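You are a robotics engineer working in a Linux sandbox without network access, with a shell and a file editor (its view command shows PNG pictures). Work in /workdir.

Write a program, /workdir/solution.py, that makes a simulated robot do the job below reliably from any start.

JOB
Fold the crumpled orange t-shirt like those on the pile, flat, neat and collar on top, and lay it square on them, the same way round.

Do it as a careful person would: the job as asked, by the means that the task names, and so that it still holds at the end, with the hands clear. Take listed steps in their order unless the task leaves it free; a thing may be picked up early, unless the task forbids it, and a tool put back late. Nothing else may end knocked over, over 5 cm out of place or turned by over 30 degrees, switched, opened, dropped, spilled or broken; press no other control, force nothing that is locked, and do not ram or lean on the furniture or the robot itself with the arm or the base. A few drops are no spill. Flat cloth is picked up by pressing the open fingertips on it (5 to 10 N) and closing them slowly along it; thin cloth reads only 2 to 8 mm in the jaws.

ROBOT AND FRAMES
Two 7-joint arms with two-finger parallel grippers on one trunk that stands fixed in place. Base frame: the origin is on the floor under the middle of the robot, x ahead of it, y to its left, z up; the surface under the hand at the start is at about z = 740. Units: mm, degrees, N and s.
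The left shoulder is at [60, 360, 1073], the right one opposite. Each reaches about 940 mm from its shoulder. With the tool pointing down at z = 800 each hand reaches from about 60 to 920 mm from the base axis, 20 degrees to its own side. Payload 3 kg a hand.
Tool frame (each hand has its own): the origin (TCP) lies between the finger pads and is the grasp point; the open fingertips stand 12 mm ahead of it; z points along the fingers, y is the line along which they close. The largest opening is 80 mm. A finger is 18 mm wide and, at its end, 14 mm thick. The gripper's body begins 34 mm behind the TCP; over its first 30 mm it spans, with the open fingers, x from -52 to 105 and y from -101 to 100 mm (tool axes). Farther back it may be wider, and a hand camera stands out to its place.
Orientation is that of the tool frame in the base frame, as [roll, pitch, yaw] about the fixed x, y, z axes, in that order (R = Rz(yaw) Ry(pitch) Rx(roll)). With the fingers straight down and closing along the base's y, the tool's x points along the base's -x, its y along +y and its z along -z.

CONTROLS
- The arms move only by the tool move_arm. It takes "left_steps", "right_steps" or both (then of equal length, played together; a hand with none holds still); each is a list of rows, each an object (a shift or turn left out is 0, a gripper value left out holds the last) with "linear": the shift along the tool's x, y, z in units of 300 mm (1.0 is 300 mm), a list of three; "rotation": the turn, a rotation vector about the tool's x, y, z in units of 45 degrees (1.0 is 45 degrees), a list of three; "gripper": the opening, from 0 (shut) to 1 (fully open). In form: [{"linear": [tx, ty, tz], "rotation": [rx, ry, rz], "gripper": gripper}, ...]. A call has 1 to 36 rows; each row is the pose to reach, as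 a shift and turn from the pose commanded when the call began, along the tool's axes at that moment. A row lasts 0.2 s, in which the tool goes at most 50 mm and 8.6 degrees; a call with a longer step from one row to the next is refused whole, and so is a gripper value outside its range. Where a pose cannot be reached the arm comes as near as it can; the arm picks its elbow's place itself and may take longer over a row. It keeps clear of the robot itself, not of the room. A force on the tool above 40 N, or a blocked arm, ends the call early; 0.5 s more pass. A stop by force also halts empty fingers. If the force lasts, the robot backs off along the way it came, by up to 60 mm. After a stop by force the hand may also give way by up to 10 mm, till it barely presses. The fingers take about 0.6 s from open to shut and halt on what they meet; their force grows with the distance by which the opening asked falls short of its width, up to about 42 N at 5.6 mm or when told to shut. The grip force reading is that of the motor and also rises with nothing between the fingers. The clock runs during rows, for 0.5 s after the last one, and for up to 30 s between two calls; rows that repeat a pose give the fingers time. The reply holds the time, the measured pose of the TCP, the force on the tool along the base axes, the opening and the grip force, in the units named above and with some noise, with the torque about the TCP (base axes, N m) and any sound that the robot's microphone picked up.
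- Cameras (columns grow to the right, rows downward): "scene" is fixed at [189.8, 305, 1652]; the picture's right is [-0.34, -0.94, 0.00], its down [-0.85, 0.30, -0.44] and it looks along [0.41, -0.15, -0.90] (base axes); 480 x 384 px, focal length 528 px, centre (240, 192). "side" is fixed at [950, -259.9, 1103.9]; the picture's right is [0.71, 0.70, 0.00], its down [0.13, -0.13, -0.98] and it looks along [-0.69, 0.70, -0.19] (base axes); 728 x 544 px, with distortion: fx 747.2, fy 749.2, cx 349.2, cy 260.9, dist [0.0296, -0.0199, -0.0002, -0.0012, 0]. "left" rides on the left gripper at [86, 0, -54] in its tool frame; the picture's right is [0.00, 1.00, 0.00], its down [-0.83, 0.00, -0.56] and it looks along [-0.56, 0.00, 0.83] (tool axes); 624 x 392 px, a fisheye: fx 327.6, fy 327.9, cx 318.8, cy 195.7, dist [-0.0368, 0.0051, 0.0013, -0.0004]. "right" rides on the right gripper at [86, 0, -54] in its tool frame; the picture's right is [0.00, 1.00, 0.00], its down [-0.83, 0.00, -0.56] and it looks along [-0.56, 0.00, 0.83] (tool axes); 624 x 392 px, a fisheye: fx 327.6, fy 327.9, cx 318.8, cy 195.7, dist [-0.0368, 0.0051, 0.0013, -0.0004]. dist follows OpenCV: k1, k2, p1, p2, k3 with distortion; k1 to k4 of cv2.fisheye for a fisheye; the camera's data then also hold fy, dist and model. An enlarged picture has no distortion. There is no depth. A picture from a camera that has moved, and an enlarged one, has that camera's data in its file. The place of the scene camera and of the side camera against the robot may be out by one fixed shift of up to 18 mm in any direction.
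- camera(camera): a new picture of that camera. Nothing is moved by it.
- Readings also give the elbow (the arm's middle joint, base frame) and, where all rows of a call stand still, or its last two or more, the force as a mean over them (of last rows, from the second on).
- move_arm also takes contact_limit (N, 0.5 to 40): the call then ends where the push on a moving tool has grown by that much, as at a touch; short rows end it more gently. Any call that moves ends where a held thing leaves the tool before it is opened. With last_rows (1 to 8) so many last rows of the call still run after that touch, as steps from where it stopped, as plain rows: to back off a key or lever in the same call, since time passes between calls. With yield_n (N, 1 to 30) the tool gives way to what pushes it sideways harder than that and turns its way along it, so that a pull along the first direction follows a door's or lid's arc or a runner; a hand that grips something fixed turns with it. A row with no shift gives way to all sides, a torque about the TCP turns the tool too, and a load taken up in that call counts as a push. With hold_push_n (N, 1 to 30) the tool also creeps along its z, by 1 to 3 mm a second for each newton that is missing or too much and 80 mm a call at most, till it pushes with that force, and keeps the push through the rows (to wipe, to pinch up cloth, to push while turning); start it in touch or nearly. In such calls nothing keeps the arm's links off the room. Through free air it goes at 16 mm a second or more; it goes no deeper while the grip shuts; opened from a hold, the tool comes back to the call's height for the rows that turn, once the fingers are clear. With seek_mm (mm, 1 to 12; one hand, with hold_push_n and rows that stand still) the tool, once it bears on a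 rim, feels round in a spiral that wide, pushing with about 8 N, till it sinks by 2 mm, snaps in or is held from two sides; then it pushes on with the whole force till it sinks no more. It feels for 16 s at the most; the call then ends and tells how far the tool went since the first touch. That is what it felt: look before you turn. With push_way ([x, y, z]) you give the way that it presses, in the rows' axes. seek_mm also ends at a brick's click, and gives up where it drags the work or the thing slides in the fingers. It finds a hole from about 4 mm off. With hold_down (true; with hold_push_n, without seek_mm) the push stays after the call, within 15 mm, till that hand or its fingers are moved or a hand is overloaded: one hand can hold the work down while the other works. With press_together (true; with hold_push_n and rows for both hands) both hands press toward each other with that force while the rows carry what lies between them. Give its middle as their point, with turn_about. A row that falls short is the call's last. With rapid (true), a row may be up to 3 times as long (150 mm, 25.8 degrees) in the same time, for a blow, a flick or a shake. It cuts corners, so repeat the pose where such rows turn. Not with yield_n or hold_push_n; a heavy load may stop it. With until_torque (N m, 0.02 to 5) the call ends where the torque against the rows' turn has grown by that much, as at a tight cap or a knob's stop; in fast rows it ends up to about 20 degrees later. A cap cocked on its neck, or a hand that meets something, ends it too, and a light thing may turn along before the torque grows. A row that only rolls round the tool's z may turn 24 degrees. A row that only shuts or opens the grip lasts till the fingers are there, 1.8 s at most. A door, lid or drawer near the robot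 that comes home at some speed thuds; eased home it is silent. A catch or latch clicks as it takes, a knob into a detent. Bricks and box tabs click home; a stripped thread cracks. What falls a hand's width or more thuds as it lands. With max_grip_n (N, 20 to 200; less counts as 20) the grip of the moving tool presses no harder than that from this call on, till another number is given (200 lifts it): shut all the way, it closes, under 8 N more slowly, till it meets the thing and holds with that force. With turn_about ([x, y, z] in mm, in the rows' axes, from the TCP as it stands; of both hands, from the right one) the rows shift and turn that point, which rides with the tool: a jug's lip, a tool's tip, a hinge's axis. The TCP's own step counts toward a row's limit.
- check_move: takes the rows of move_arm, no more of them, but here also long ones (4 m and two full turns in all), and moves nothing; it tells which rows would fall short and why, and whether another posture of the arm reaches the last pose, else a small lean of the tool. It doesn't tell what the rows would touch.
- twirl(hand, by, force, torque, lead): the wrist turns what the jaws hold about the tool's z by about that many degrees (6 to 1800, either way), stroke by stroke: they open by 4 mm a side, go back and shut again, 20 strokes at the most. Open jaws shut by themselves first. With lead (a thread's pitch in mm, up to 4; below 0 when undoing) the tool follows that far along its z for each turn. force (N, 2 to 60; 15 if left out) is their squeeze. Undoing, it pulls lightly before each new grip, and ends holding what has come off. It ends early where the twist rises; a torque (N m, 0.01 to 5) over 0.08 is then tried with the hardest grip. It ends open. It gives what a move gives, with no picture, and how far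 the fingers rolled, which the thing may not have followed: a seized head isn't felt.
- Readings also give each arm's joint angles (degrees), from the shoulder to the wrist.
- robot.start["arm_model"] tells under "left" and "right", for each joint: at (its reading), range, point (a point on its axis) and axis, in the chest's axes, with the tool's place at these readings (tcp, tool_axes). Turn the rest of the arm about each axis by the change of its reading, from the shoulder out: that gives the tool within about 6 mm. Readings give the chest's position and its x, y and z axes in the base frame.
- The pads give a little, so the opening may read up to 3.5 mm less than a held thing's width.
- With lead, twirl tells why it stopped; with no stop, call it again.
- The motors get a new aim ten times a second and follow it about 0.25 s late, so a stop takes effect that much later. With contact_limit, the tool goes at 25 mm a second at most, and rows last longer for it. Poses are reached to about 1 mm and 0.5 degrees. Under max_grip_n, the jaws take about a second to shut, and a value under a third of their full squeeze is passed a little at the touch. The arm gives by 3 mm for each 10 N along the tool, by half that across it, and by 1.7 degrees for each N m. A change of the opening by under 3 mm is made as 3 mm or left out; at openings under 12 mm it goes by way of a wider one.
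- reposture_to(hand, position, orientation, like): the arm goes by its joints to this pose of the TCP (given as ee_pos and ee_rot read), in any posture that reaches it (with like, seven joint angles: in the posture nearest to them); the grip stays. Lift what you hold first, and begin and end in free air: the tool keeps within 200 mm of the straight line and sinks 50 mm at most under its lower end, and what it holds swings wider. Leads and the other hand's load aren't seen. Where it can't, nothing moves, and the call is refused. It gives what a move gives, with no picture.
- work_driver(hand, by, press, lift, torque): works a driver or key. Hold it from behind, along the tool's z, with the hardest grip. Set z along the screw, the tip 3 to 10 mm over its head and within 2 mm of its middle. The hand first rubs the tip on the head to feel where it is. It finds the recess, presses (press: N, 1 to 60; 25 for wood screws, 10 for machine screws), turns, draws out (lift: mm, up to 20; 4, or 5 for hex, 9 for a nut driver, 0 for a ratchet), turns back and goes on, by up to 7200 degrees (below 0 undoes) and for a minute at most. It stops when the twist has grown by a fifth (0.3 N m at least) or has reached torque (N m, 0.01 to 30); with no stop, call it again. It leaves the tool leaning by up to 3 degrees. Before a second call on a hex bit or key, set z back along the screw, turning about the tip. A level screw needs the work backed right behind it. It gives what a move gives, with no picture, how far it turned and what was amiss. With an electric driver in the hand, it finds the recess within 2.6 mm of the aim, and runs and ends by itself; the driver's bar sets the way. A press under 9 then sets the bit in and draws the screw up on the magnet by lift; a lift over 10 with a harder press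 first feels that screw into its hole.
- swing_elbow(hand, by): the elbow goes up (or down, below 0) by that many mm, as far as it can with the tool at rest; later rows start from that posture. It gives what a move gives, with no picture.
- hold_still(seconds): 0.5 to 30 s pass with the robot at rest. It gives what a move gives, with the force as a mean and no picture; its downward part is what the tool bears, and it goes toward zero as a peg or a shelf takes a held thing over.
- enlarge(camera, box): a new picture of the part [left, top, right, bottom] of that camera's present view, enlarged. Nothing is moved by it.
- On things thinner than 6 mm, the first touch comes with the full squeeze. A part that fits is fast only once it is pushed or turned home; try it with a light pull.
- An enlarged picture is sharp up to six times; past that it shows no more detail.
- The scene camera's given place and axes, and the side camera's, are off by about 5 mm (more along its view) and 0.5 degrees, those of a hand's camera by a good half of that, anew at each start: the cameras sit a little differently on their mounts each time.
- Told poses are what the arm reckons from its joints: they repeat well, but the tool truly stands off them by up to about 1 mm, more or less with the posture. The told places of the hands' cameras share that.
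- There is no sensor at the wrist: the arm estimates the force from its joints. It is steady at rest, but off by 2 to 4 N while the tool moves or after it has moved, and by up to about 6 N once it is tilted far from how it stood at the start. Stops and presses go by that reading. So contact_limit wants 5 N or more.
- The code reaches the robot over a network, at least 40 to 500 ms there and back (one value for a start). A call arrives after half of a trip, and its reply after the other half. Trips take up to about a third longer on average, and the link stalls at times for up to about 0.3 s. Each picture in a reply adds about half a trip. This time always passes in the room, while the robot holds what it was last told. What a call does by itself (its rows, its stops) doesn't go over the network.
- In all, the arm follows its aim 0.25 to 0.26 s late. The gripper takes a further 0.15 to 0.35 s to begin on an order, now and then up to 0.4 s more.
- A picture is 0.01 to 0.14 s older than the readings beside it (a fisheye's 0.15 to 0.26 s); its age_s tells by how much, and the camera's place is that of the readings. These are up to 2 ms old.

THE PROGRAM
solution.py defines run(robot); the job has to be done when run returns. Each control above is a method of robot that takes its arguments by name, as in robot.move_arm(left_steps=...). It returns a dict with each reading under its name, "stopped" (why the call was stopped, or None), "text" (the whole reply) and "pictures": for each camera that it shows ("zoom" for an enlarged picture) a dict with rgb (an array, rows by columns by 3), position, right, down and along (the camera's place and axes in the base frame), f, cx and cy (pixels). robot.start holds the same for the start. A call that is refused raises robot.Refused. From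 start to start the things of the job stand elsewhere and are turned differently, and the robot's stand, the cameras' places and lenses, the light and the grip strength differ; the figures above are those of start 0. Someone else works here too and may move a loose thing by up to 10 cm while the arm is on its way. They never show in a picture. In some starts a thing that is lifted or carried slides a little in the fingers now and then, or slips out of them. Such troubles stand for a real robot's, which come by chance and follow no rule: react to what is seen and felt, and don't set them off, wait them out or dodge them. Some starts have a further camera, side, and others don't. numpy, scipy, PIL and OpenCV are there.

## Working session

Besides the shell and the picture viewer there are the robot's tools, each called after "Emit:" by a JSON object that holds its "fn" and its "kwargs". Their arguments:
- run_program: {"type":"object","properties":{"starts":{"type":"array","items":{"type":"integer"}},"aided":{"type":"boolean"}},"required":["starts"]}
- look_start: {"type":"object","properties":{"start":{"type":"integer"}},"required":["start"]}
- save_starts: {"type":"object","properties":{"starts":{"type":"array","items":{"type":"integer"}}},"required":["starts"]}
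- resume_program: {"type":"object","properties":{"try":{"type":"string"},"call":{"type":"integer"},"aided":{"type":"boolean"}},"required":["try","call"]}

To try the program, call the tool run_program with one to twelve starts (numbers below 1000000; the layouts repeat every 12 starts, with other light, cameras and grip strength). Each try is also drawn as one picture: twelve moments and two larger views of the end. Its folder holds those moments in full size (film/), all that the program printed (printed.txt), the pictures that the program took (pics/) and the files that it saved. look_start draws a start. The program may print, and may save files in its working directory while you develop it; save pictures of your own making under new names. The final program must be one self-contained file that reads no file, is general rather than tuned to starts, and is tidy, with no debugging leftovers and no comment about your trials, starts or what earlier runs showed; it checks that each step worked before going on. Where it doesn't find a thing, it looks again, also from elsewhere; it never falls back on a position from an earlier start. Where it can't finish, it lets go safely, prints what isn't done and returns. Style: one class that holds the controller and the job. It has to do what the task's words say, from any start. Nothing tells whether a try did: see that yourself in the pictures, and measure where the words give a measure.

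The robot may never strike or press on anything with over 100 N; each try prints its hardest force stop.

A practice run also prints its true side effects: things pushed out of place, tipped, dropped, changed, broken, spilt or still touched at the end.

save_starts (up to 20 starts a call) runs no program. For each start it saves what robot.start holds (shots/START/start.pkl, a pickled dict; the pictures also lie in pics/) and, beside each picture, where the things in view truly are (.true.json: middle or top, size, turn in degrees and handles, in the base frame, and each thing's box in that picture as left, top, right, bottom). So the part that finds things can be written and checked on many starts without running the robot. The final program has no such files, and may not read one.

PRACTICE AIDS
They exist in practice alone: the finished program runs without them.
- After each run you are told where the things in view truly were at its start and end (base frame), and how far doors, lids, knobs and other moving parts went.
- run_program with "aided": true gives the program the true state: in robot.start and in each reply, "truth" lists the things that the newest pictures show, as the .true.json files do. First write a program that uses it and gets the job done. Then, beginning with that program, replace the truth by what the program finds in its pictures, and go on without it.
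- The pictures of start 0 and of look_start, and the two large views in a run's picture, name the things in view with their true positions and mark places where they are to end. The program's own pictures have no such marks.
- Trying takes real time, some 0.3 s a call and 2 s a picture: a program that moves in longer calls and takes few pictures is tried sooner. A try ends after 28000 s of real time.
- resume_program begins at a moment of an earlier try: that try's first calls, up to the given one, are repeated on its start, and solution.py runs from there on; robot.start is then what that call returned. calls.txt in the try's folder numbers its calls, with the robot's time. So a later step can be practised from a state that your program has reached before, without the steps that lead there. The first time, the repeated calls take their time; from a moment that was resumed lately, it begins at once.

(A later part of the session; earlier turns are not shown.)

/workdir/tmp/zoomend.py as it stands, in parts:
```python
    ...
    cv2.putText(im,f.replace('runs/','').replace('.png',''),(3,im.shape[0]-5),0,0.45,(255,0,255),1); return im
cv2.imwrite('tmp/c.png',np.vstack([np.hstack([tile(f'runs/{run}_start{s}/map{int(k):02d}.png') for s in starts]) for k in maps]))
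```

```bash
cd /workdir; for s in 0 1 2 3 4 5 6 7 8 9 10 11; do echo "== $s"; grep -E "^(STEP|lay flaws|strip flaws|SETBACK|map|recheck|refused)" runs/029_start$s/log.txt | sed -E 's/^map ([0-9]+) .*/[m\1]/; s/^STEP (fold_)?//; s/ (True|False)//; s/\] \[\[.*/]/; s/ flaws//' | tr '\n' ' '; echo; done; cat tmp/grid.py | head -5; cat tmp/zoomend.py | head -5
```

```text
== 0
[m1] spread_out 0 [m2] [m3] near_side 0 [m4] lay [0.6 0.8 1.4 0.1 0.4 0.2 0.7] near_side 1 [m5] near_side 2 [m6] lay [1.1 1.2 2.3 0.7 1.  0.1 1. ] near_side 3 [m7] near_side 4 [m8] lay [1.3 1.2 1.1 0.2 0.6 0.3 1.6] far_side 5 [m9] strip [0.8 1.4 1.3] in_half 5 [m10] [m11] lay_on_pile 5 [m12] SETBACK the shirt lies out of reach refused it found no way there; nothing moved 
== 1
[m1] spread_out 0 [m2] [m3] near_side 0 [m4] lay [0.4 0.6 0.7 0.3 0.1 0.2 0. ] far_side 1 [m5] strip [0.3 0.2 0.4] in_half 1 [m6] [m7] lay_on_pile 1 [m8] recheck [ 4.5 -3.2] -0.4 290.0 [m9] [m10] [m11] 
== 2
[m1] spread_out 0 [m2] [m3] near_side 0 [m4] lay [0.1 0.6 0.1 0.2 0.3 0.1 0.1] far_side 1 [m5] strip [0.2 0.4 0.6] in_half 1 [m6] [m7] lay_on_pile 1 [m8] recheck [ 5.  -0.3] -0.9 292.0 [m9] [m10] 
== 3
[m1] spread_out 0 [m2] [m3] near_side 0 [m4] lay [0.3 0.2 0.2 0.4 0.2 0.4 0.1] far_side 1 [m5] strip [0.2 0.7 0.6] in_half 1 [m6] [m7] lay_on_pile 1 [m8] recheck [-0.3 -3.2] -1.5 288.0 [m9] [m10] 
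== 4
[m1] spread_out 0 [m2] [m3] near_side 0 [m4] lay [0.6 1.4 1.6 1.5 0.1 0.2 2.4] near_side 1 [m5] near_side 2 [m6] lay [0.6 1.  0.3 0.4 1.3 0.4 0.9] far_side 3 [m7] strip [0.3 1.7 1.4] near_side 3 [m8] near_side 4 [m9] lay [ 0.2  0.4  0.1  3.8  0.3  1.9 -0.2] near_side 5 [m10] near_side 6 
== 5
[m1] spread_out 0 [m2] [m3] near_side 0 [m4] lay [0.4 0.7 0.8 1.2 0.3 0.6 0.2] near_side 1 [m5] near_side 2 [m6] lay [0.8 0.7 0.4 0.2 0.6 0.2 0.3] far_side 3 [m7] strip [0.5 0.9 0.7] in_half 3 [m8] [m9] lay_on_pile 3 [m10] recheck [-1.5  0.9] -0.5 286.0 [m11] [m12] 
== 6
[m1] spread_out 0 [m2] [m3] near_side 0 [m4] lay [0.5 0.3 0.5 0.6 0.1 0.8 0.1] far_side 1 [m5] strip [0.3 0.9 1.2] near_side 1 [m6] near_side 2 [m7] lay [0.7 1.  0.7 0.4 0.7 0.5 0.5] far_side 3 [m8] strip [0.4 0.6 0.6] in_half 3 [m9] [m10] lay_on_pile 3 [m11] recheck [-9.5 -2.2] -0.5 282.0 [m12] [m13] 
== 7
[m1] spread_out 0 [m2] [m3] near_side 0 [m4] lay [0.6 0.6 0.5 0.4 0.5 0.3 0.2] far_side 1 [m5] strip [0.4 1.  0.7] in_half 1 [m6] [m7] lay_on_pile 1 [m8] SETBACK a shoulder stayed on the table [m9] lay_on_pile 1 [m10] recheck [ 6.6 -3.3] -2.0 282.0 [m11] [m12] [m13] 
== 8
[m1] spread_out 0 [m2] [m3] near_side 0 [m4] lay [0.4 0.6 0.5 0.4 0.1 0.3 0.8] far_side 1 [m5] strip [0.4 0.5 1.1] near_side 1 [m6] near_side 2 [m7] lay [0.5 0.8 0.1 0.2 0.3 0.4 1. ] far_side 3 [m8] strip [0.4 0.5 1.4] in_half 3 [m9] [m10] lay_on_pile 3 [m11] recheck [-1.4  2.7] -4.4 298.0 [m12] [m13] 
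== 9
[m1] spread_out 0 [m2] [m3] near_side 0 [m4] lay [0.5 0.9 0.5 0.3 0.3 0.4 0.3] far_side 1 [m5] strip [0.3 0.9 0.8] in_half 1 [m6] [m7] lay_on_pile 1 [m8] recheck [ 0.  -1.5] -3.4 280.0 [m9] [m10] 
== 10
[m1] spread_out 0 [m2] [m3] near_side 0 [m4] lay [0.4 1.  0.6 0.  0.3 0.6 0.6] far_side 1 [m5] strip [0.4 0.9 0.6] in_half 1 [m6] [m7] lay_on_pile 1 [m8] SETBACK the shirt lies out of reach [m9] lay_on_pile 1 [m10] SETBACK the shirt lies out of reach [m11] lay_on_pile 1 [m12] SETBACK the shirt lies out of reach [m13] lay_on_pile 1 [m14] SETBACK the shirt lies out of reach [m15] lay_on_pile 1 [m16] SETBACK the shirt lies out of reach refused it found no way there; nothing moved 
== 11
[m1] spread_out 0 [m2] [m3] near_side 0 [m4] lay [0.5 0.7 1.4 0.2 0.4 0.3 0.5] near_side 1 [m5] near_side 2 [m6] lay [0.5 0.7 0.8 0.1 0.2 0.4 0.1] far_side 3 [m7] strip [0.3 0.1 0.5] in_half 3 refused it found no way there; nothing moved [m8] [m9] lay_on_pile 3 [m10] recheck [ 2.  -1.5] -1.8 288.0 [m11] [m12] 
import sys, cv2, numpy as np, os
# usage: grid.py RUN starts(comma) maps(comma) [zoom]  -> one row per start
run=sys.argv[1]; starts=sys.argv[2].split(','); maps=sys.argv[3].split(','); Z=float(sys.argv[4]) if len(sys.argv)>4 else 1
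def tile(f,W,H=340):
    if not os.path.exists(f): return np.zeros((int(H*Z),int(W*Z),3),np.uint8)
import sys, cv2, numpy as np, os
# zoom on the left (shoulder) end: zoomend.py RUN starts maps [Z]
run=sys.argv[1]; starts=sys.argv[2].split(','); maps=sys.argv[3].split(','); Z=float(sys.argv[4]) if len(sys.argv)>4 else 1.6
W,H=190,250
def tile(f):
```

```bash
cd /workdir && cat > tmp/final.py <<'EOF'
# final.py RUN starts [ncols] : maps taken by inspect (pile views) + packet map before, one row per start
import sys,re,cv2,numpy as np
sys.path.insert(0,'.')
from main import cells
run=sys.argv[1]; starts=sys.argv[2].split(','); N=int(sys.argv[3]) if len(sys.argv)>3 else 4; Z=float(sys.argv[4]) if len(sys.argv)>4 else 1.5
R=125
def tile(d,k,lab,rot=False):
    m=cv2.imread(f'{d}/map{k:02d}.png',-1); ys,xs=np.nonzero(m[...,3]==255); cy,cx=(ys.min()+ys.max())//2,(xs.min()+xs.max())//2
    p=np.pad(m[...,:3],((R,R),(R,R),(0,0)))[cy:cy+2*R,cx:cx+2*R]
    if rot: p=np.ascontiguousarray(np.rot90(p,-1))
    p=cv2.resize(p[:,25:-25],None,fx=Z,fy=Z,interpolation=cv2.INTER_CUBIC); cv2.putText(p,lab,(3,14),0,.5,(255,0,0),1); return p
cols=[]
for s in starts:
    d=f'runs/{run}_start{s}'; L=open(d+'/log.txt').read().split('\n'); k=0; ins=[]; pk=None
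    for l in L:
        if l.startswith('map'): k=int(l.split()[1]); z=l.split()[5] if len(l.split())>5 else ''
        if l.startswith('inspect'): ins.append((k,z))
        if l.startswith('STEP lay_on'): pk=k
    T=([tile(d,pk,f's{s} m{pk}',True)] if pk else [])+[tile(d,k,f's{s} m{k} {z}') for k,z in ins]
    T=T[:N-1]+T[-1:] if len(T)>N else T
    T+=[np.zeros((int(2*R*Z),int((2*R-50)*Z),3),np.uint8)]*(N-len(T)); cols.append(np.vstack(T))
cv2.imwrite('tmp/c.png',np.hstack(cols))
EOF
python tmp/final.py 029 1,2,3,5,6 4; for s in 1 2 3 5 6 7 8 9 11; do echo "== $s $(head -1 runs/029_start$s/log.txt)"; grep -E "^(inspect)" runs/029_start$s/log.txt | tr -s ' ' | sed 's/\. / /g;s/\.\]/]/g'; done
```

```text
== 1 variant {'TUG_BACK': 12, 'TUG_SWEEP': 0, 'TUG_HEIGHT': 20}
inspect [-218.7 -10.9] -16.2 [177 250.5 145.4 165 ] front [147 151 171 162 167 155 151] back [-188 -249 -212] left [131 140 137] right [-158 -147 -136]
inspect [-64.4 -19.7] 35.8 [194.2 190.7 137.4 163 ] front [169 189 185 164 171 159 153] back [-166 -187 -170] left [127 130 135] right [-134 -139 -148]
inspect [-5.9 29.5] 11.2 [212.3 169.1 138.6 163.2] front [185 213 213 188 187 183 177] back [-160 -167 -168] left [127 130 135] right [-132 -131 -164]
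== 2 variant {'TUG_BACK': 18, 'TUG_SWEEP': 0.5, 'TUG_HEIGHT': 20}
inspect [-86.2 -12.8] 3.2 [178 219.8 141.1 145.7] front [147 151 171 161 170 156 154] back [-220 -216 -205] left [131 134 136] right [-143 -135 -137]
inspect [16.4 -9.5] 2.1 [196.1 190.3 139.6 148.1] front [173 177 195 174 192 176 174] back [-190 -188 -177] left [129 134 136] right [-149 -141 -141]
== 3 variant {'TUG_BACK': 12, 'TUG_SWEEP': 0.5, 'TUG_HEIGHT': 20}
inspect [-91.3 2.4] 2.4 [175.7 208.4 141.9 143.2] front [151 153 172 164 170 155 153] back [-206 -207 -208] left [137 141 136] right [-144 -136 -137]
inspect [ 7.3 10.7] -0.2 [189.6 175.4 152.3 139.2] front [187 189 190 178 182 179 167] back [-166 -173 -174] left [129 151 146] right [-130 -132 -139]
== 5 variant {'TUG_BACK': 6, 'TUG_SWEEP': 0.5, 'TUG_HEIGHT': 20}
inspect [-85.9 -16.4] 6.2 [177.1 215.8 137.5 139.6] front [147 151 169 162 171 157 153] back [-216 -207 -198] left [132 136 133] right [-139 -137 -136]
inspect [ 5 -10.2] 2.8 [202.3 175.1 144.1 141.2] front [177 185 201 188 187 179 177] back [-170 -175 -174] left [126 142 137] right [-135 -135 -142]
== 6 variant {'TUG_BACK': 18, 'TUG_SWEEP': -1, 'TUG_HEIGHT': 20}
inspect [-100.6 -38.5] 10.6 [176.8 220.5 138.6 162 ] front [147 151 172 162 169 157 153] back [-186 -219 -206] left [127 135 136] right [-163 -150 -133]
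inspect [ 10.5 -36.8] 7.7 [193.9 183.9 136.1 166 ] front [151 161 188 176 185 175 167] back [-176 -181 -168] left [123 131 136] right [-165 -154 -147]
== 7 variant {'TUG_BACK': 12, 'TUG_SWEEP': 0, 'TUG_HEIGHT': 35}
inspect [-93.5 -12.8] 2.8 [176.2 214.4 145.6 146 ] front [147 151 170 161 166 155 150] back [-210 -208 -194] left [126 140 136] right [-142 -133 -135]
inspect [ 5.4 -7.7] 5.3 [180 186.2 146 151.8] front [153 159 176 161 180 165 159] back [-186 -174 -172] left [126 138 136] right [-132 -137 -135]
inspect [37 -7.5] 6.1 [206 174.2 146 151 ] front [173 181 186 175 204 181 183] back [-166 -172 -172] left [128 140 136] right [-134 -137 -135]
== 8 variant {'TUG_BACK': 18, 'TUG_SWEEP': 0, 'TUG_HEIGHT': 20}
inspect [-98.8 5.3] 2.4 [176.3 213.9 142 137.4] front [153 156 174 164 170 155 150] back [-214 -208 -209] left [140 139 137] right [-128 -131 -136]
inspect [20.2 10.2] 1.8 [199.4 176.6 148.4 137.5] front [175 174 188 184 184 173 150] back [-172 -174 -175] left [138 145 145] right [-128 -131 -136]
== 9 variant {'TUG_BACK': 24, 'TUG_SWEEP': 0, 'TUG_HEIGHT': 20}
inspect [-85.1 -24.8] 4.9 [175.3 220.3 138.4 161.8] front [149 152 170 162 167 153 148] back [-220 -212 -203] left [128 137 136] right [-158 -146 -135]
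inspect [ 15.6 -17.5] 0.6 [188 173.1 140.8 153 ] front [167 170 178 166 169 177 166] back [-166 -172 -173] left [128 139 136] right [-145 -150 -149]
== 11 variant {'TUG_BACK': 6, 'TUG_SWEEP': 0, 'TUG_HEIGHT': 20}
inspect [-78.3 -6.1] -0.7 [177.5 206.8 150 138.4] front [152 155 174 164 172 157 154] back [-204 -207 -205] left [148 149 135] right [-133 -138 -136]
inspect [ 5.7 -1.8] -0.7 [187.6 184.5 153.5 138.6] front [170 175 182 164 172 157 152] back [-174 -183 -185] left [148 153 143] right [-133 -138 -136]
```

View /workdir/tmp/c.png

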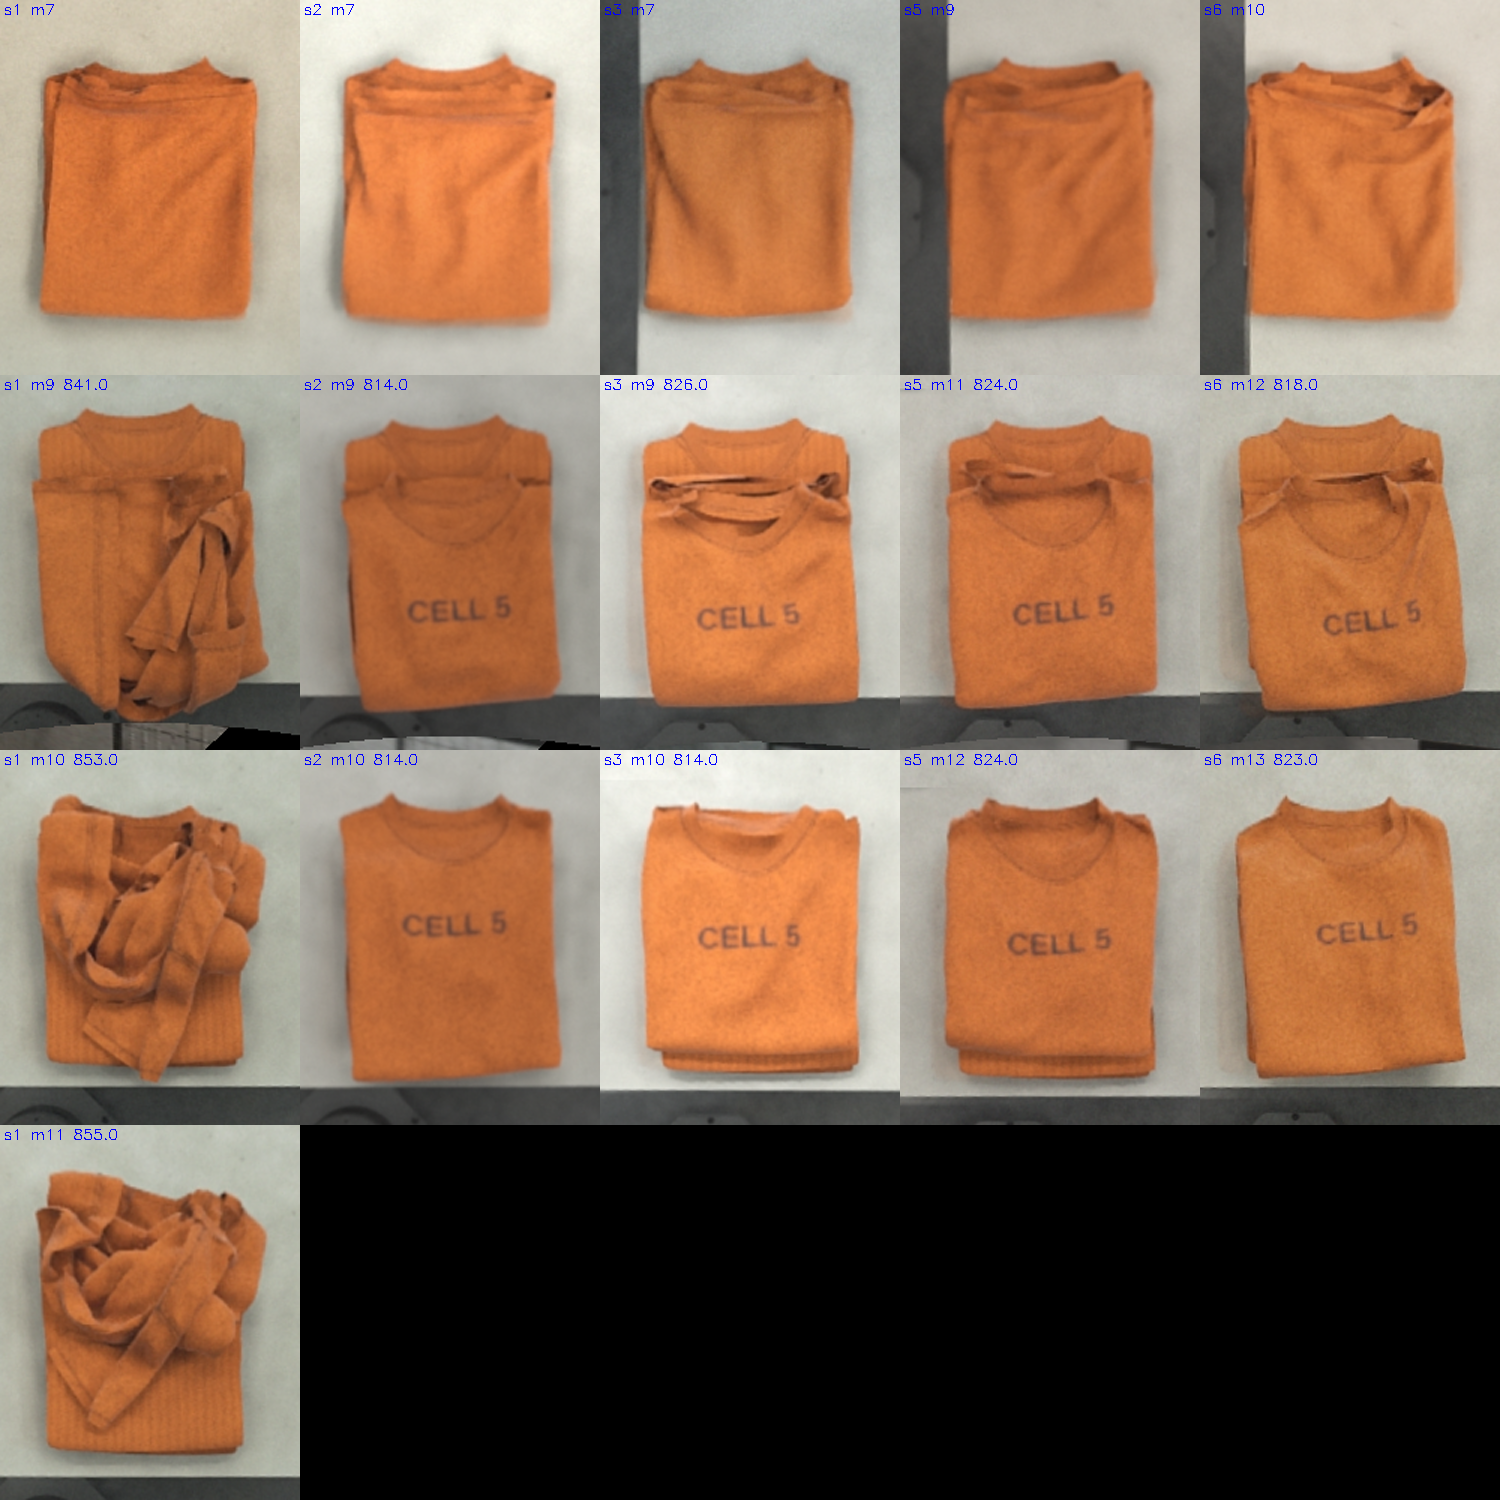

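```bash
cd /workdir && wc -l main.py tmp/dev.py && sed -n 1,420p main.py
```

```text
 1000 main.py
   63 tmp/dev.py
 1063 total
"""Fold a crumpled orange t-shirt and lay it on the pile of folded ones."""
import re

import cv2
import numpy as np
from scipy.spatial.transform import Rotation

HANDS = ("left", "right")

# The robot (mm, degrees).
SHOULDER = {"left": np.array([60.0, 360.0, 1073.0]), "right": np.array([60.0, -360.0, 1073.0])}
UPPER_ARM, FOREARM, WRIST_OFFSET, TOOL_LENGTH = 327.0, 393.0, 88.0, 207.6
WRIST_RANGE = (270.0, 708.0)
YAW_RANGE = {"left": np.array([-200.0, 110.0]), "right": np.array([-110.0, 200.0])}
FINGERTIP = 12.0
FINGERS_DOWN = Rotation.from_matrix(np.diag([-1.0, 1.0, -1.0]))
TABLE_Z = 740.0

# The map of the table.
CELL = 2.0
MAP_X, MAP_Y = np.meshgrid(np.arange(1200.0, 150.0, -CELL), np.arange(1050.0, -1050.0, -CELL), indexing="ij")

# The shirt.
HALF_WIDTH, LENGTH, SLEEVE = 240.0, 670.0, 125.0
COLLAR = [(-34, 140), (-17, 92), (0, 76), (-12, 55), (-20, 20), (-20, -20), (-12, -55), (0, -76), (-17, -92), (-34, -140)]
FLANK = [(-34, -140), (-60, -212), (-172, -368), (-292, -292), (-278, -243), (-400, -243)]
SLEEVE_TIP, PRINT_TO_SHOULDER = 360.0, 164.0

# The folds.
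PINCH = 44.0
SIDE_SPAN, CREASE_SPAN = 600.0, 618.0
WIDTH_AT_CHEST, WIDTH_AT_HEM = 278.0, 264.0
HEM_BITE, PACKET_BITE = 38.0, 50.0
LANDING, DRAWN_OUT = 48.0, 148.0
TUG_BACK, TUG_SWEEP, TUG_OPENING, TUG_HEIGHT = 18.0, 0.0, 40.0, 20.0
PILE_HEIGHT = 39.0
MOST_STEPS, MOST_FLIPS = 24, 8


class Setback(Exception):
    """A step did not work."""


def unit(degrees):
    return np.array([np.cos(np.radians(degrees)), np.sin(np.radians(degrees))])


def heading(vector):
    return np.degrees(np.arctan2(vector[1], vector[0]))


def nearest_turn(angle, to, period=360.0):
    return to + (angle - to + period / 2) % period - period / 2


def middling(values):
    values = values[np.isfinite(values)]
    return np.median(values) if len(values) else np.nan


def place(xy, height, yaw, lean=(0.0, 0.0)):
    """A hand pose: fingertips `height` over the table at xy, turned by yaw, leaning by degrees along x and y."""
    return np.array([xy[0], xy[1], TABLE_Z + FINGERTIP + height, yaw, lean[0], lean[1]], float)


def raised(pose, up):
    return pose + [0, 0, up, 0, 0, 0]


def cells(points):
    points = np.asarray(points, float)
    return np.round(np.stack([MAP_Y[0, 0] - points[..., 1], MAP_X[0, 0] - points[..., 0]], -1) / CELL).astype(np.int32)


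def sample(grid, points):
    at = cells(points)
    return grid[np.clip(at[..., 1], 0, grid.shape[0] - 1), np.clip(at[..., 0], 0, grid.shape[1] - 1)]


def points_of(mask):
    return np.stack([MAP_X[mask], MAP_Y[mask]], -1)


def area_of(mask):
    return np.count_nonzero(mask) * CELL ** 2


def outline_of(mask):
    contours = cv2.findContours(mask.astype(np.uint8), cv2.RETR_EXTERNAL, cv2.CHAIN_APPROX_NONE)[0]
    column, row = max(contours, key=cv2.contourArea)[:, 0].T
    return np.stack([MAP_X[row, column], MAP_Y[row, column]], -1)


def dotted(corners, step):
    corners = np.asarray(corners, float)
    way = np.concatenate([[0], np.cumsum(np.linalg.norm(np.diff(corners, axis=0), axis=1))])
    return np.column_stack([np.interp(np.arange(0, way[-1], step), way, column) for column in corners.T])


def disc(radius):
    size = 2 * int(round(radius / CELL)) + 1
    return cv2.getStructuringElement(cv2.MORPH_ELLIPSE, (size, size))


def blobs(mask, least_area=8000.0):
    """The connected parts of a mask with their holes filled, largest first."""
    mask = cv2.morphologyEx(mask.astype(np.uint8), cv2.MORPH_OPEN, disc(2))
    contours = cv2.findContours(mask, cv2.RETR_EXTERNAL, cv2.CHAIN_APPROX_NONE)[0]
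    return [cv2.drawContours(np.zeros_like(mask), [c], 0, 1, -1) > 0
            for c in sorted(contours, key=cv2.contourArea, reverse=True) if cv2.contourArea(c) * CELL ** 2 > least_area]


class Frame:
    """Coordinates on the table: s along a heading (hem to collar), w to the left of it."""

    def __init__(self, origin, angle):
        self.origin, self.angle = np.asarray(origin, float), angle
        self.axes = np.array([unit(angle), unit(angle + 90)])

    def at(self, s, w):
        return self.origin + np.stack(np.broadcast_arrays(s, w), -1) @ self.axes

    def of(self, points):
        return ((np.asarray(points) - self.origin) @ self.axes.T).T

    def of_map(self):
        return self.of(np.dstack([MAP_X.T, MAP_Y.T]))


class ShirtFolder:
    def __init__(self, robot):
        self.robot = robot
        self.state = robot.start
        self.aim = {hand: self.measured(hand, 0.0) for hand in HANDS}
        self.holding = set()
        self.face_down, self.flips = False, 0
        self.pile = self.pile_home = None
        self.right_edge = -np.inf

    def note(self, *what):
        pass

    # ---------------------------------------------------------------- motion

    def measured(self, hand, yaw_near):
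        turn = Rotation.from_euler("xyz", self.state[hand + "_ee_rot"], degrees=True)
        fingers = turn.apply([0, 0, 1])
        lean = np.degrees(np.arccos(np.clip(-fingers[2], -1, 1))) * unit(heading(fingers))
        yaw = (self.attitude(0.0, lean).inv() * turn).as_rotvec(degrees=True)[2]
        return np.array([*self.state[hand + "_ee_pos"], nearest_turn(-yaw, yaw_near), *lean])

    @staticmethod
    def attitude(yaw, lean):
        tilt = Rotation.from_rotvec([lean[1], -lean[0], 0.0], degrees=True)
        return tilt * Rotation.from_euler("z", yaw, degrees=True) * FINGERS_DOWN

    def wrist_miss(self, hand, position, leans):
        """For each lean, how far the wrist is out of its range, or so near that the elbow backs out past the table's end."""
        size = np.radians(np.linalg.norm(leans, axis=1))
        fingers = np.column_stack([np.radians(leans) * np.sinc(size / np.pi)[:, None], -np.cos(size)])
        flange = position - SHOULDER[hand] - TOOL_LENGTH * fingers
        across = flange - np.sum(flange * fingers, axis=1, keepdims=True) * fingers
        x, y, z = (flange - WRIST_OFFSET * across / np.linalg.norm(across, axis=1, keepdims=True)).T
        reach = np.sqrt(x ** 2 + y ** 2 + z ** 2)
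        due = np.clip(reach, *WRIST_RANGE)
        rise = np.arcsin(z / reach) + np.arccos((UPPER_ARM ** 2 + due ** 2 - FOREARM ** 2) / (2 * UPPER_ARM * due))
        elbow_y = SHOULDER[hand][1] + UPPER_ARM * np.cos(rise) * y / np.hypot(x, y)
        return np.abs(reach - due) + np.maximum(self.right_edge - 55 - elbow_y, 0)

    def reaching(self, hand, pose):
        """The pose with the least extra lean that brings the wrist into its range, and by how much it still misses."""
        azimuth = heading(pose[:3] - SHOULDER[hand])
        extra = np.arange(-50.0, 90.0, 0.25)
        leans = pose[4:] + extra[:, None] * unit(azimuth)
        miss = self.wrist_miss(hand, pose[:3], leans)
        best = np.argmin(miss + 0.2 * np.abs(extra))
        return np.array([*pose[:3], np.clip(pose[3], *(azimuth + YAW_RANGE[hand])), *leans[best]]), miss[best]

    def seated(self, hand, pose, most_turn=60):
        """The pose brought into reach by turning it and leaning it about its closing line, or None."""
        turn, extra = (grid.ravel() for grid in np.meshgrid(np.arange(-most_turn, most_turn + 1, 3), np.arange(-36, 37)))
        across = unit(pose[3] + turn).T
        leans = np.linalg.norm(pose[4:]) * unit(heading(pose[4:]) + turn).T + extra[:, None] * across
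        lean = np.sum(leans * across, axis=1)
        aside = np.abs(extra * (across @ unit(heading(pose[:3] - SHOULDER[hand]) + 90)))
        # Past these leans the camera or the gripper's body meets the table.
        possible = (self.wrist_miss(hand, pose[:3], leans) < 0.5) & (-36 <= lean) & (lean <= 22)
        best = np.argmin(np.where(possible, np.abs(turn) + 0.5 * np.abs(extra) + 4 * np.maximum(aside - 5, 0), np.inf))
        return np.array([*pose[:3], pose[3] + turn[best], *leans[best]]) if possible.any() else None

    def farthest_x(self, hand, y, height):
        return next((x for x in np.arange(1000.0, 400.0, -10.0) if self.reaching(hand, place((x, y), height, 0))[1] < 0.5), 400.0)

    def move(self, ways, speed=48.0, ease=1, opening=None, **options):
        """Take the hands through their lists of poses, in step with each other."""
        ways = {hand: np.vstack([self.aim[hand], way]) for hand, way in ways.items()}
        legs = len(next(iter(ways.values()))) - 1

        def along(hand, times):
            way = ways[hand]
            poses = np.column_stack([np.interp(times, np.arange(legs + 1), column) for column in way.T])
            return np.array([self.reaching(hand, pose)[0] for pose in poses])

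        fine = np.linspace(0, legs, 16 * legs + 1)
        cost = np.full(len(fine) - 1, 1e-3)
        for hand in ways:
            step = np.diff(along(hand, fine), axis=0)
            cost = np.maximum.reduce([cost, np.linalg.norm(step[:, :3], axis=1) / speed, np.linalg.norm(step[:, 3:], axis=1) / 7.5])
        total = np.concatenate([[0], np.cumsum(cost)])
        if ease > 1:
            marks = np.linspace(0, total[-1], int(np.ceil(total[-1])) + 1)
            marks = np.convolve(np.pad(marks, ease - 1, mode="edge"), np.ones(ease) / ease, "valid")[1:]
        else:
            marks = np.concatenate([np.linspace(a, b, int(np.ceil(b - a)) + 1)[1:] for a, b in zip(total[:-1:16], total[16::16])])
        return self.play({hand: along(hand, np.interp(marks, total, fine)) for hand in ways}, opening, **options)

    def play(self, rows, opening=None, jolts=0, **options):
        """Run the rows; so many times, they go on after a passing jolt or a halt near the other arm."""
        rows = {hand: np.vstack([self.aim[hand], poses]) for hand, poses in rows.items()}
        steps = [np.diff(poses, axis=0) for poses in rows.values()]
        parts = np.max([np.maximum(np.linalg.norm(d[:, :3], axis=1) / 49.5, np.linalg.norm(d[:, 3:], axis=1) / 8.2) for d in steps], axis=0)
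        times = np.concatenate([i + np.arange(1, n + 1) / n for i, n in enumerate(np.floor(parts).astype(int) + 1)])
        rows = {hand: np.column_stack([np.interp(times, np.arange(len(poses)), c) for c in poses.T]) for hand, poses in rows.items()}
        openings = np.broadcast_to(opening, len(parts))[np.ceil(times).astype(int) - 1]
        first = 0
        while first < len(times):
            going = "right" in rows and np.linalg.norm(rows["right"][-1, :3] - self.aim["right"][:3]) > 105
            last = first + (3 if going and not self.tuck_elbow() else 36)
            steps = {hand + "_steps": [self.row(hand, *row) for row in zip(poses[first:last], openings[first:])] for hand, poses in rows.items()}
            self.state = self.robot.move_arm(**steps, **options)
            short = False
            for hand, poses in rows.items():
                goal = poses[first:last][-1]
                here = self.measured(hand, (goal[3] + self.aim[hand][3]) / 2)
                miss = np.linalg.norm(here[:3] - goal[:3])
                astray = miss > 7 or np.linalg.norm(here[3:] - goal[3:]) > 3 or "hand out of reach" in self.state["text"]
                self.aim[hand] = here if astray or self.state["stopped"] else goal
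                short |= miss > 15
            self.note("move")
            for hand in self.holding:
                if self.state[hand + "_opening"] < 0.8:
                    raise Setback("the shirt slipped from the %s hand" % hand)
            jolt = re.search(r"row (\d+).*(passed its limit|(meet|near) the other arm)", self.state["text"])
            if jolt and jolts and max(np.linalg.norm(self.state[hand + "_contact_force"]) for hand in rows) < 14:
                rest = min(first + int(jolt[1]), len(times)) - 1
                return self.play({hand: poses[rest:] for hand, poses in rows.items()}, openings[rest:], jolts - 1, **options)
            if short or self.state["stopped"]:
                return False
            first = last
        return True

    def tuck_elbow(self):
        """Raise the right elbow if it has dodged out to the side, where it could meet the room; tells whether it is up."""
        def out():
            flange = self.aim["right"][:2] - TOOL_LENGTH * np.radians(self.aim["right"][4:])
            shoulder = SHOULDER["right"][:2]
            return (self.state["right_elbow"][:2] - shoulder) @ unit(heading(flange - shoulder) - 90) > 45
        if out():
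            self.state = self.robot.swing_elbow(hand="right", by=300)
            self.note("swing")
            self.note("move")
        return not out()

    def row(self, hand, pose, opening):
        start = self.aim[hand]
        back = self.attitude(start[3], start[4:]).inv()
        row = {"linear": (back.apply(pose[:3] - start[:3]) / 300).tolist(),
               "rotation": ((back * self.attitude(pose[3], pose[4:])).as_rotvec(degrees=True) / 45).tolist()}
        if opening is not None:
            row["gripper"] = float(opening) / 80
        return row

    def shifted(self, hand, xy=(0.0, 0.0), up=0.0):
        return self.aim[hand] + [xy[0], xy[1], up, 0, 0, 0]

    def carry(self, ways, speed=48.0, ease=1):
        if not self.move(ways, speed, ease, jolts=2):
            raise Setback("an arm could not follow its way")

    @staticmethod
    def aside(hand, pose):
        """The pose from which a hand slips in under the other arm; elsewhere, the pose itself."""
        other = SHOULDER[hand][:2] * [1, -1]
        return pose - [0, np.sign(other[1]) * 1.5 * max(400 - np.linalg.norm(pose[:2] - other), 0), 0, 0, 0, 0]

    def rise(self, hands, height):
        low = [hand for hand in hands if self.aim[hand][2] < TABLE_Z + height]
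        if low:
            self.move({hand: [self.shifted(hand, up=TABLE_Z + height - self.aim[hand][2])] for hand in low})

    def travel(self, poses, opening):
        """Take empty hands through free air to their poses, and leave their elbows upright."""
        self.rise(poses, 70)
        self.move({hand: [self.aside(hand, self.aim[hand]), self.aside(hand, pose), pose] for hand, pose in poses.items()}, ease=2, opening=opening)
        for hand, pose in poses.items():
            pose = self.reaching(hand, pose)[0]
            if abs(self.twist(hand)) > 25 or np.linalg.norm(self.aim[hand] - pose) > 10:
                side, azimuth = (1 if hand == "right" else -1), heading(pose[:3] - SHOULDER[hand])
                self.reposture(hand, pose, [side * azimuth, 20, 0, 100, 0, 60, side * (azimuth - pose[3])])

    def twist(self, hand):
        return self.state[hand + "_joint angles"][2]

    def twist_right_arm(self, twist):
        """Twist the upper arm, with the hand at rest."""
        change = twist - self.twist("right")
        self.reposture("right", self.aim["right"], np.add(self.state["right_joint angles"], [-change, 0, change, 0, 0, 0, 0]).tolist())

    def reposture(self, hand, pose, like):
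        orientation = self.attitude(pose[3], pose[4:]).as_euler("xyz", degrees=True)
        try:
            self.state = self.robot.reposture_to(hand=hand, position=pose[:3].tolist(), orientation=orientation.tolist(), like=like)
        except self.robot.Refused as no:
            self.note("refused", str(no))
            return
        self.aim[hand] = self.measured(hand, pose[3])
        self.note("move")

    def press(self, poses, opening, thickness, force, scooping):
        """Set the open fingertips on the cloth that lies at these poses, with about that force."""
        poses = {hand: self.seated(hand, pose) for hand, pose in poses.items()}
        if any(pose is None for pose in poses.values()):
            raise Setback("the shirt lies out of reach")
        self.travel({hand: raised(pose, thickness + 60) for hand, pose in poses.items()}, opening)
        for hand, pose in poses.items():
            self.check_in_place(hand, pose)
        self.carry({hand: [raised(pose, thickness)] for hand, pose in poses.items()}, 30)
        free = set(poses)
        for _ in range(4):
            arrived = self.move({hand: [raised(poses[hand], 0.4)] for hand in free}, speed=2.5, contact_limit=8)
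            free = {hand for hand in free if not arrived and hand not in (self.state["stopped"] or "")}
            if not free:
                break
        else:
            raise Setback("a hand could not get down to the shirt")
        rows = {hand: self.shifted(hand, up=self.state[hand + "_ee_pos"][2] - 0.3 * force - self.aim[hand][2]) for hand in poses}
        for hand in poses if scooping else ():
            # While the inner finger bears on the cloth, the outer one dips to just above the table.
            tips = Rotation.from_euler("xyz", self.state[hand + "_ee_rot"], degrees=True).apply(
                [[x, y * (opening / 2 + 14), FINGERTIP] for x in (-9, 9) for y in (-1, 1)])
            gap = self.state[hand + "_ee_pos"][2] + tips[tips[:, :2] @ self.closing(hand) < 0, 2].min() - TABLE_Z
            dip = np.clip((gap - 2.2) / (opening + 14), -0.03, 0.18)
            self.note("dip", hand, gap)
            rows[hand] += [0, 0, 0.3 * force * (gap < 1.2) - dip * opening / 2, 0, *np.degrees(dip) * self.closing(hand)]
        self.play({hand: [row] for hand, row in rows.items()})

    def closing(self, hand):
        """The way along the hand's closing line that leads into the shirt."""
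        line = unit(self.aim[hand][3] + 90)
        return line * np.sign(line @ (self.middle - self.aim[hand][:2]))

    def pinch(self, grips, opening=PINCH, thickness=12.0, force=9.0, least=1.0, sweep=0.0):
        """Gather the cloth between the fingers; a hand that catches too little tries again farther in."""
        for _ in range(3):
            self.press(grips, opening, thickness, force, sweep > 0)
            if sweep:
                shifts = sweep * (opening / 2 - 4) * np.array([0, 0.1, 0.3, 0.5, 0.7, 0.9, 1])
                self.play({hand: [self.shifted(hand, shift * self.closing(hand)) for shift in shifts] for hand in grips},
                          opening * np.array([0.85, 0.7, 0.55, 0.4, 0.28, 0, 0]), jolts=1)
            else:
                self.play({hand: [self.aim[hand]] for hand in grips}, opening / 2)
            self.play({hand: [self.aim[hand]] for hand in grips}, 0.0, jolts=2)
            self.holding |= {hand for hand in grips if self.state[hand + "_opening"] >= least}
            grips = {hand: pose + [*14 * unit(heading(self.middle - pose[:2])), 0, 0, 0, 0]
                     for hand, pose in grips.items() if hand not in self.holding}
            if not grips:
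                return
            self.move({hand: [self.shifted(hand, up=4)] for hand in grips})
            self.let_go(grips)
        raise Setback("a hand could not catch the cloth")

    def let_go(self, hands, sweep=(0.0, 0.0), opening=40.0):
        self.holding -= set(hands)
        sweep = np.asarray(sweep, float)
        self.play({hand: [self.aim[hand]] for hand in hands}, opening)
        self.move({hand: [self.shifted(hand, sweep), self.shifted(hand, 1.3 * sweep, 80)] for hand in hands}, speed=25)

    def put_down(self):
        """Set down on the table whatever is still held, and lift the empty hands clear."""
        held, self.holding = self.holding, set()
        self.rise(HANDS, 170)
        if held:
            shift = self.work + [30, LENGTH / 2] - np.mean([self.aim[hand][:2] for hand in HANDS], axis=0)
            self.move({hand: [self.shifted(hand, shift)] for hand in HANDS}, 30)
            self.move({hand: [self.shifted(hand, (-60, 0), TABLE_Z + 100 - self.aim[hand][2])] for hand in held}, 30)
            self.let_go(held)

    # ---------------------------------------------------------------- seeing

    @staticmethod
    def laid_flat(picture, height):
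        rays = np.dstack([MAP_X, MAP_Y, np.full_like(MAP_X, TABLE_Z + height)]).astype(np.float32) - np.float32(picture["position"])
        x, y, z = (rays @ np.float32(picture[axis]) for axis in ("right", "down", "along"))
        radius = np.hypot(x, y) + 1e-6
        angle = np.arctan2(radius, z)
        scale = angle * np.polyval(np.float32([*picture["dist"][::-1], 1]), angle ** 2) / radius
        column = np.float32(picture["f"] * scale * x + picture["cx"] - 0.5)
        row = np.float32(picture["fy"] * scale * y + picture["cy"] - 0.5)
        rows, columns = picture["rgb"].shape[:2]
        seen = (column > 1) & (column < columns - 2) & (row > 1) & (row < rows - 2) & (angle < 1.05)
        # The open fingers hide the sides of the picture's lower part.
        seen &= (y < 0.27 * z) | ((np.abs(x) < 0.32 * z) & (y < 0.55 * z))
        return cv2.remap(picture["rgb"], column, row, cv2.INTER_LINEAR).astype(np.float32), seen * (rays[..., 2] ** 2 / np.sum(rays ** 2, axis=2)) ** 6

    def look(self, spots, height=6.0):
        """Look down with the hands' cameras at their spots (x, y); the result is a colour map of the table."""
        self.travel({hand: place((x - 60, y), 540, 0, (-15, 0)) for hand, (x, y) in spots.items()}, 80)
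        colour = self.glance(spots, height)
        self.cloth = self.orange(colour)
        return colour

    def glance(self, hands, height):
        self.pictures = [self.robot.camera(camera=hand)["pictures"][hand] for hand in hands]
        return self.merged(height)

    def merged(self, height):
        views = [self.laid_flat(picture, height) for picture in self.pictures]
        weight = sum(good for _, good in views)
        return sum(colour * good[..., None] for colour, good in views) / np.maximum(weight, 1e-9)[..., None]
```

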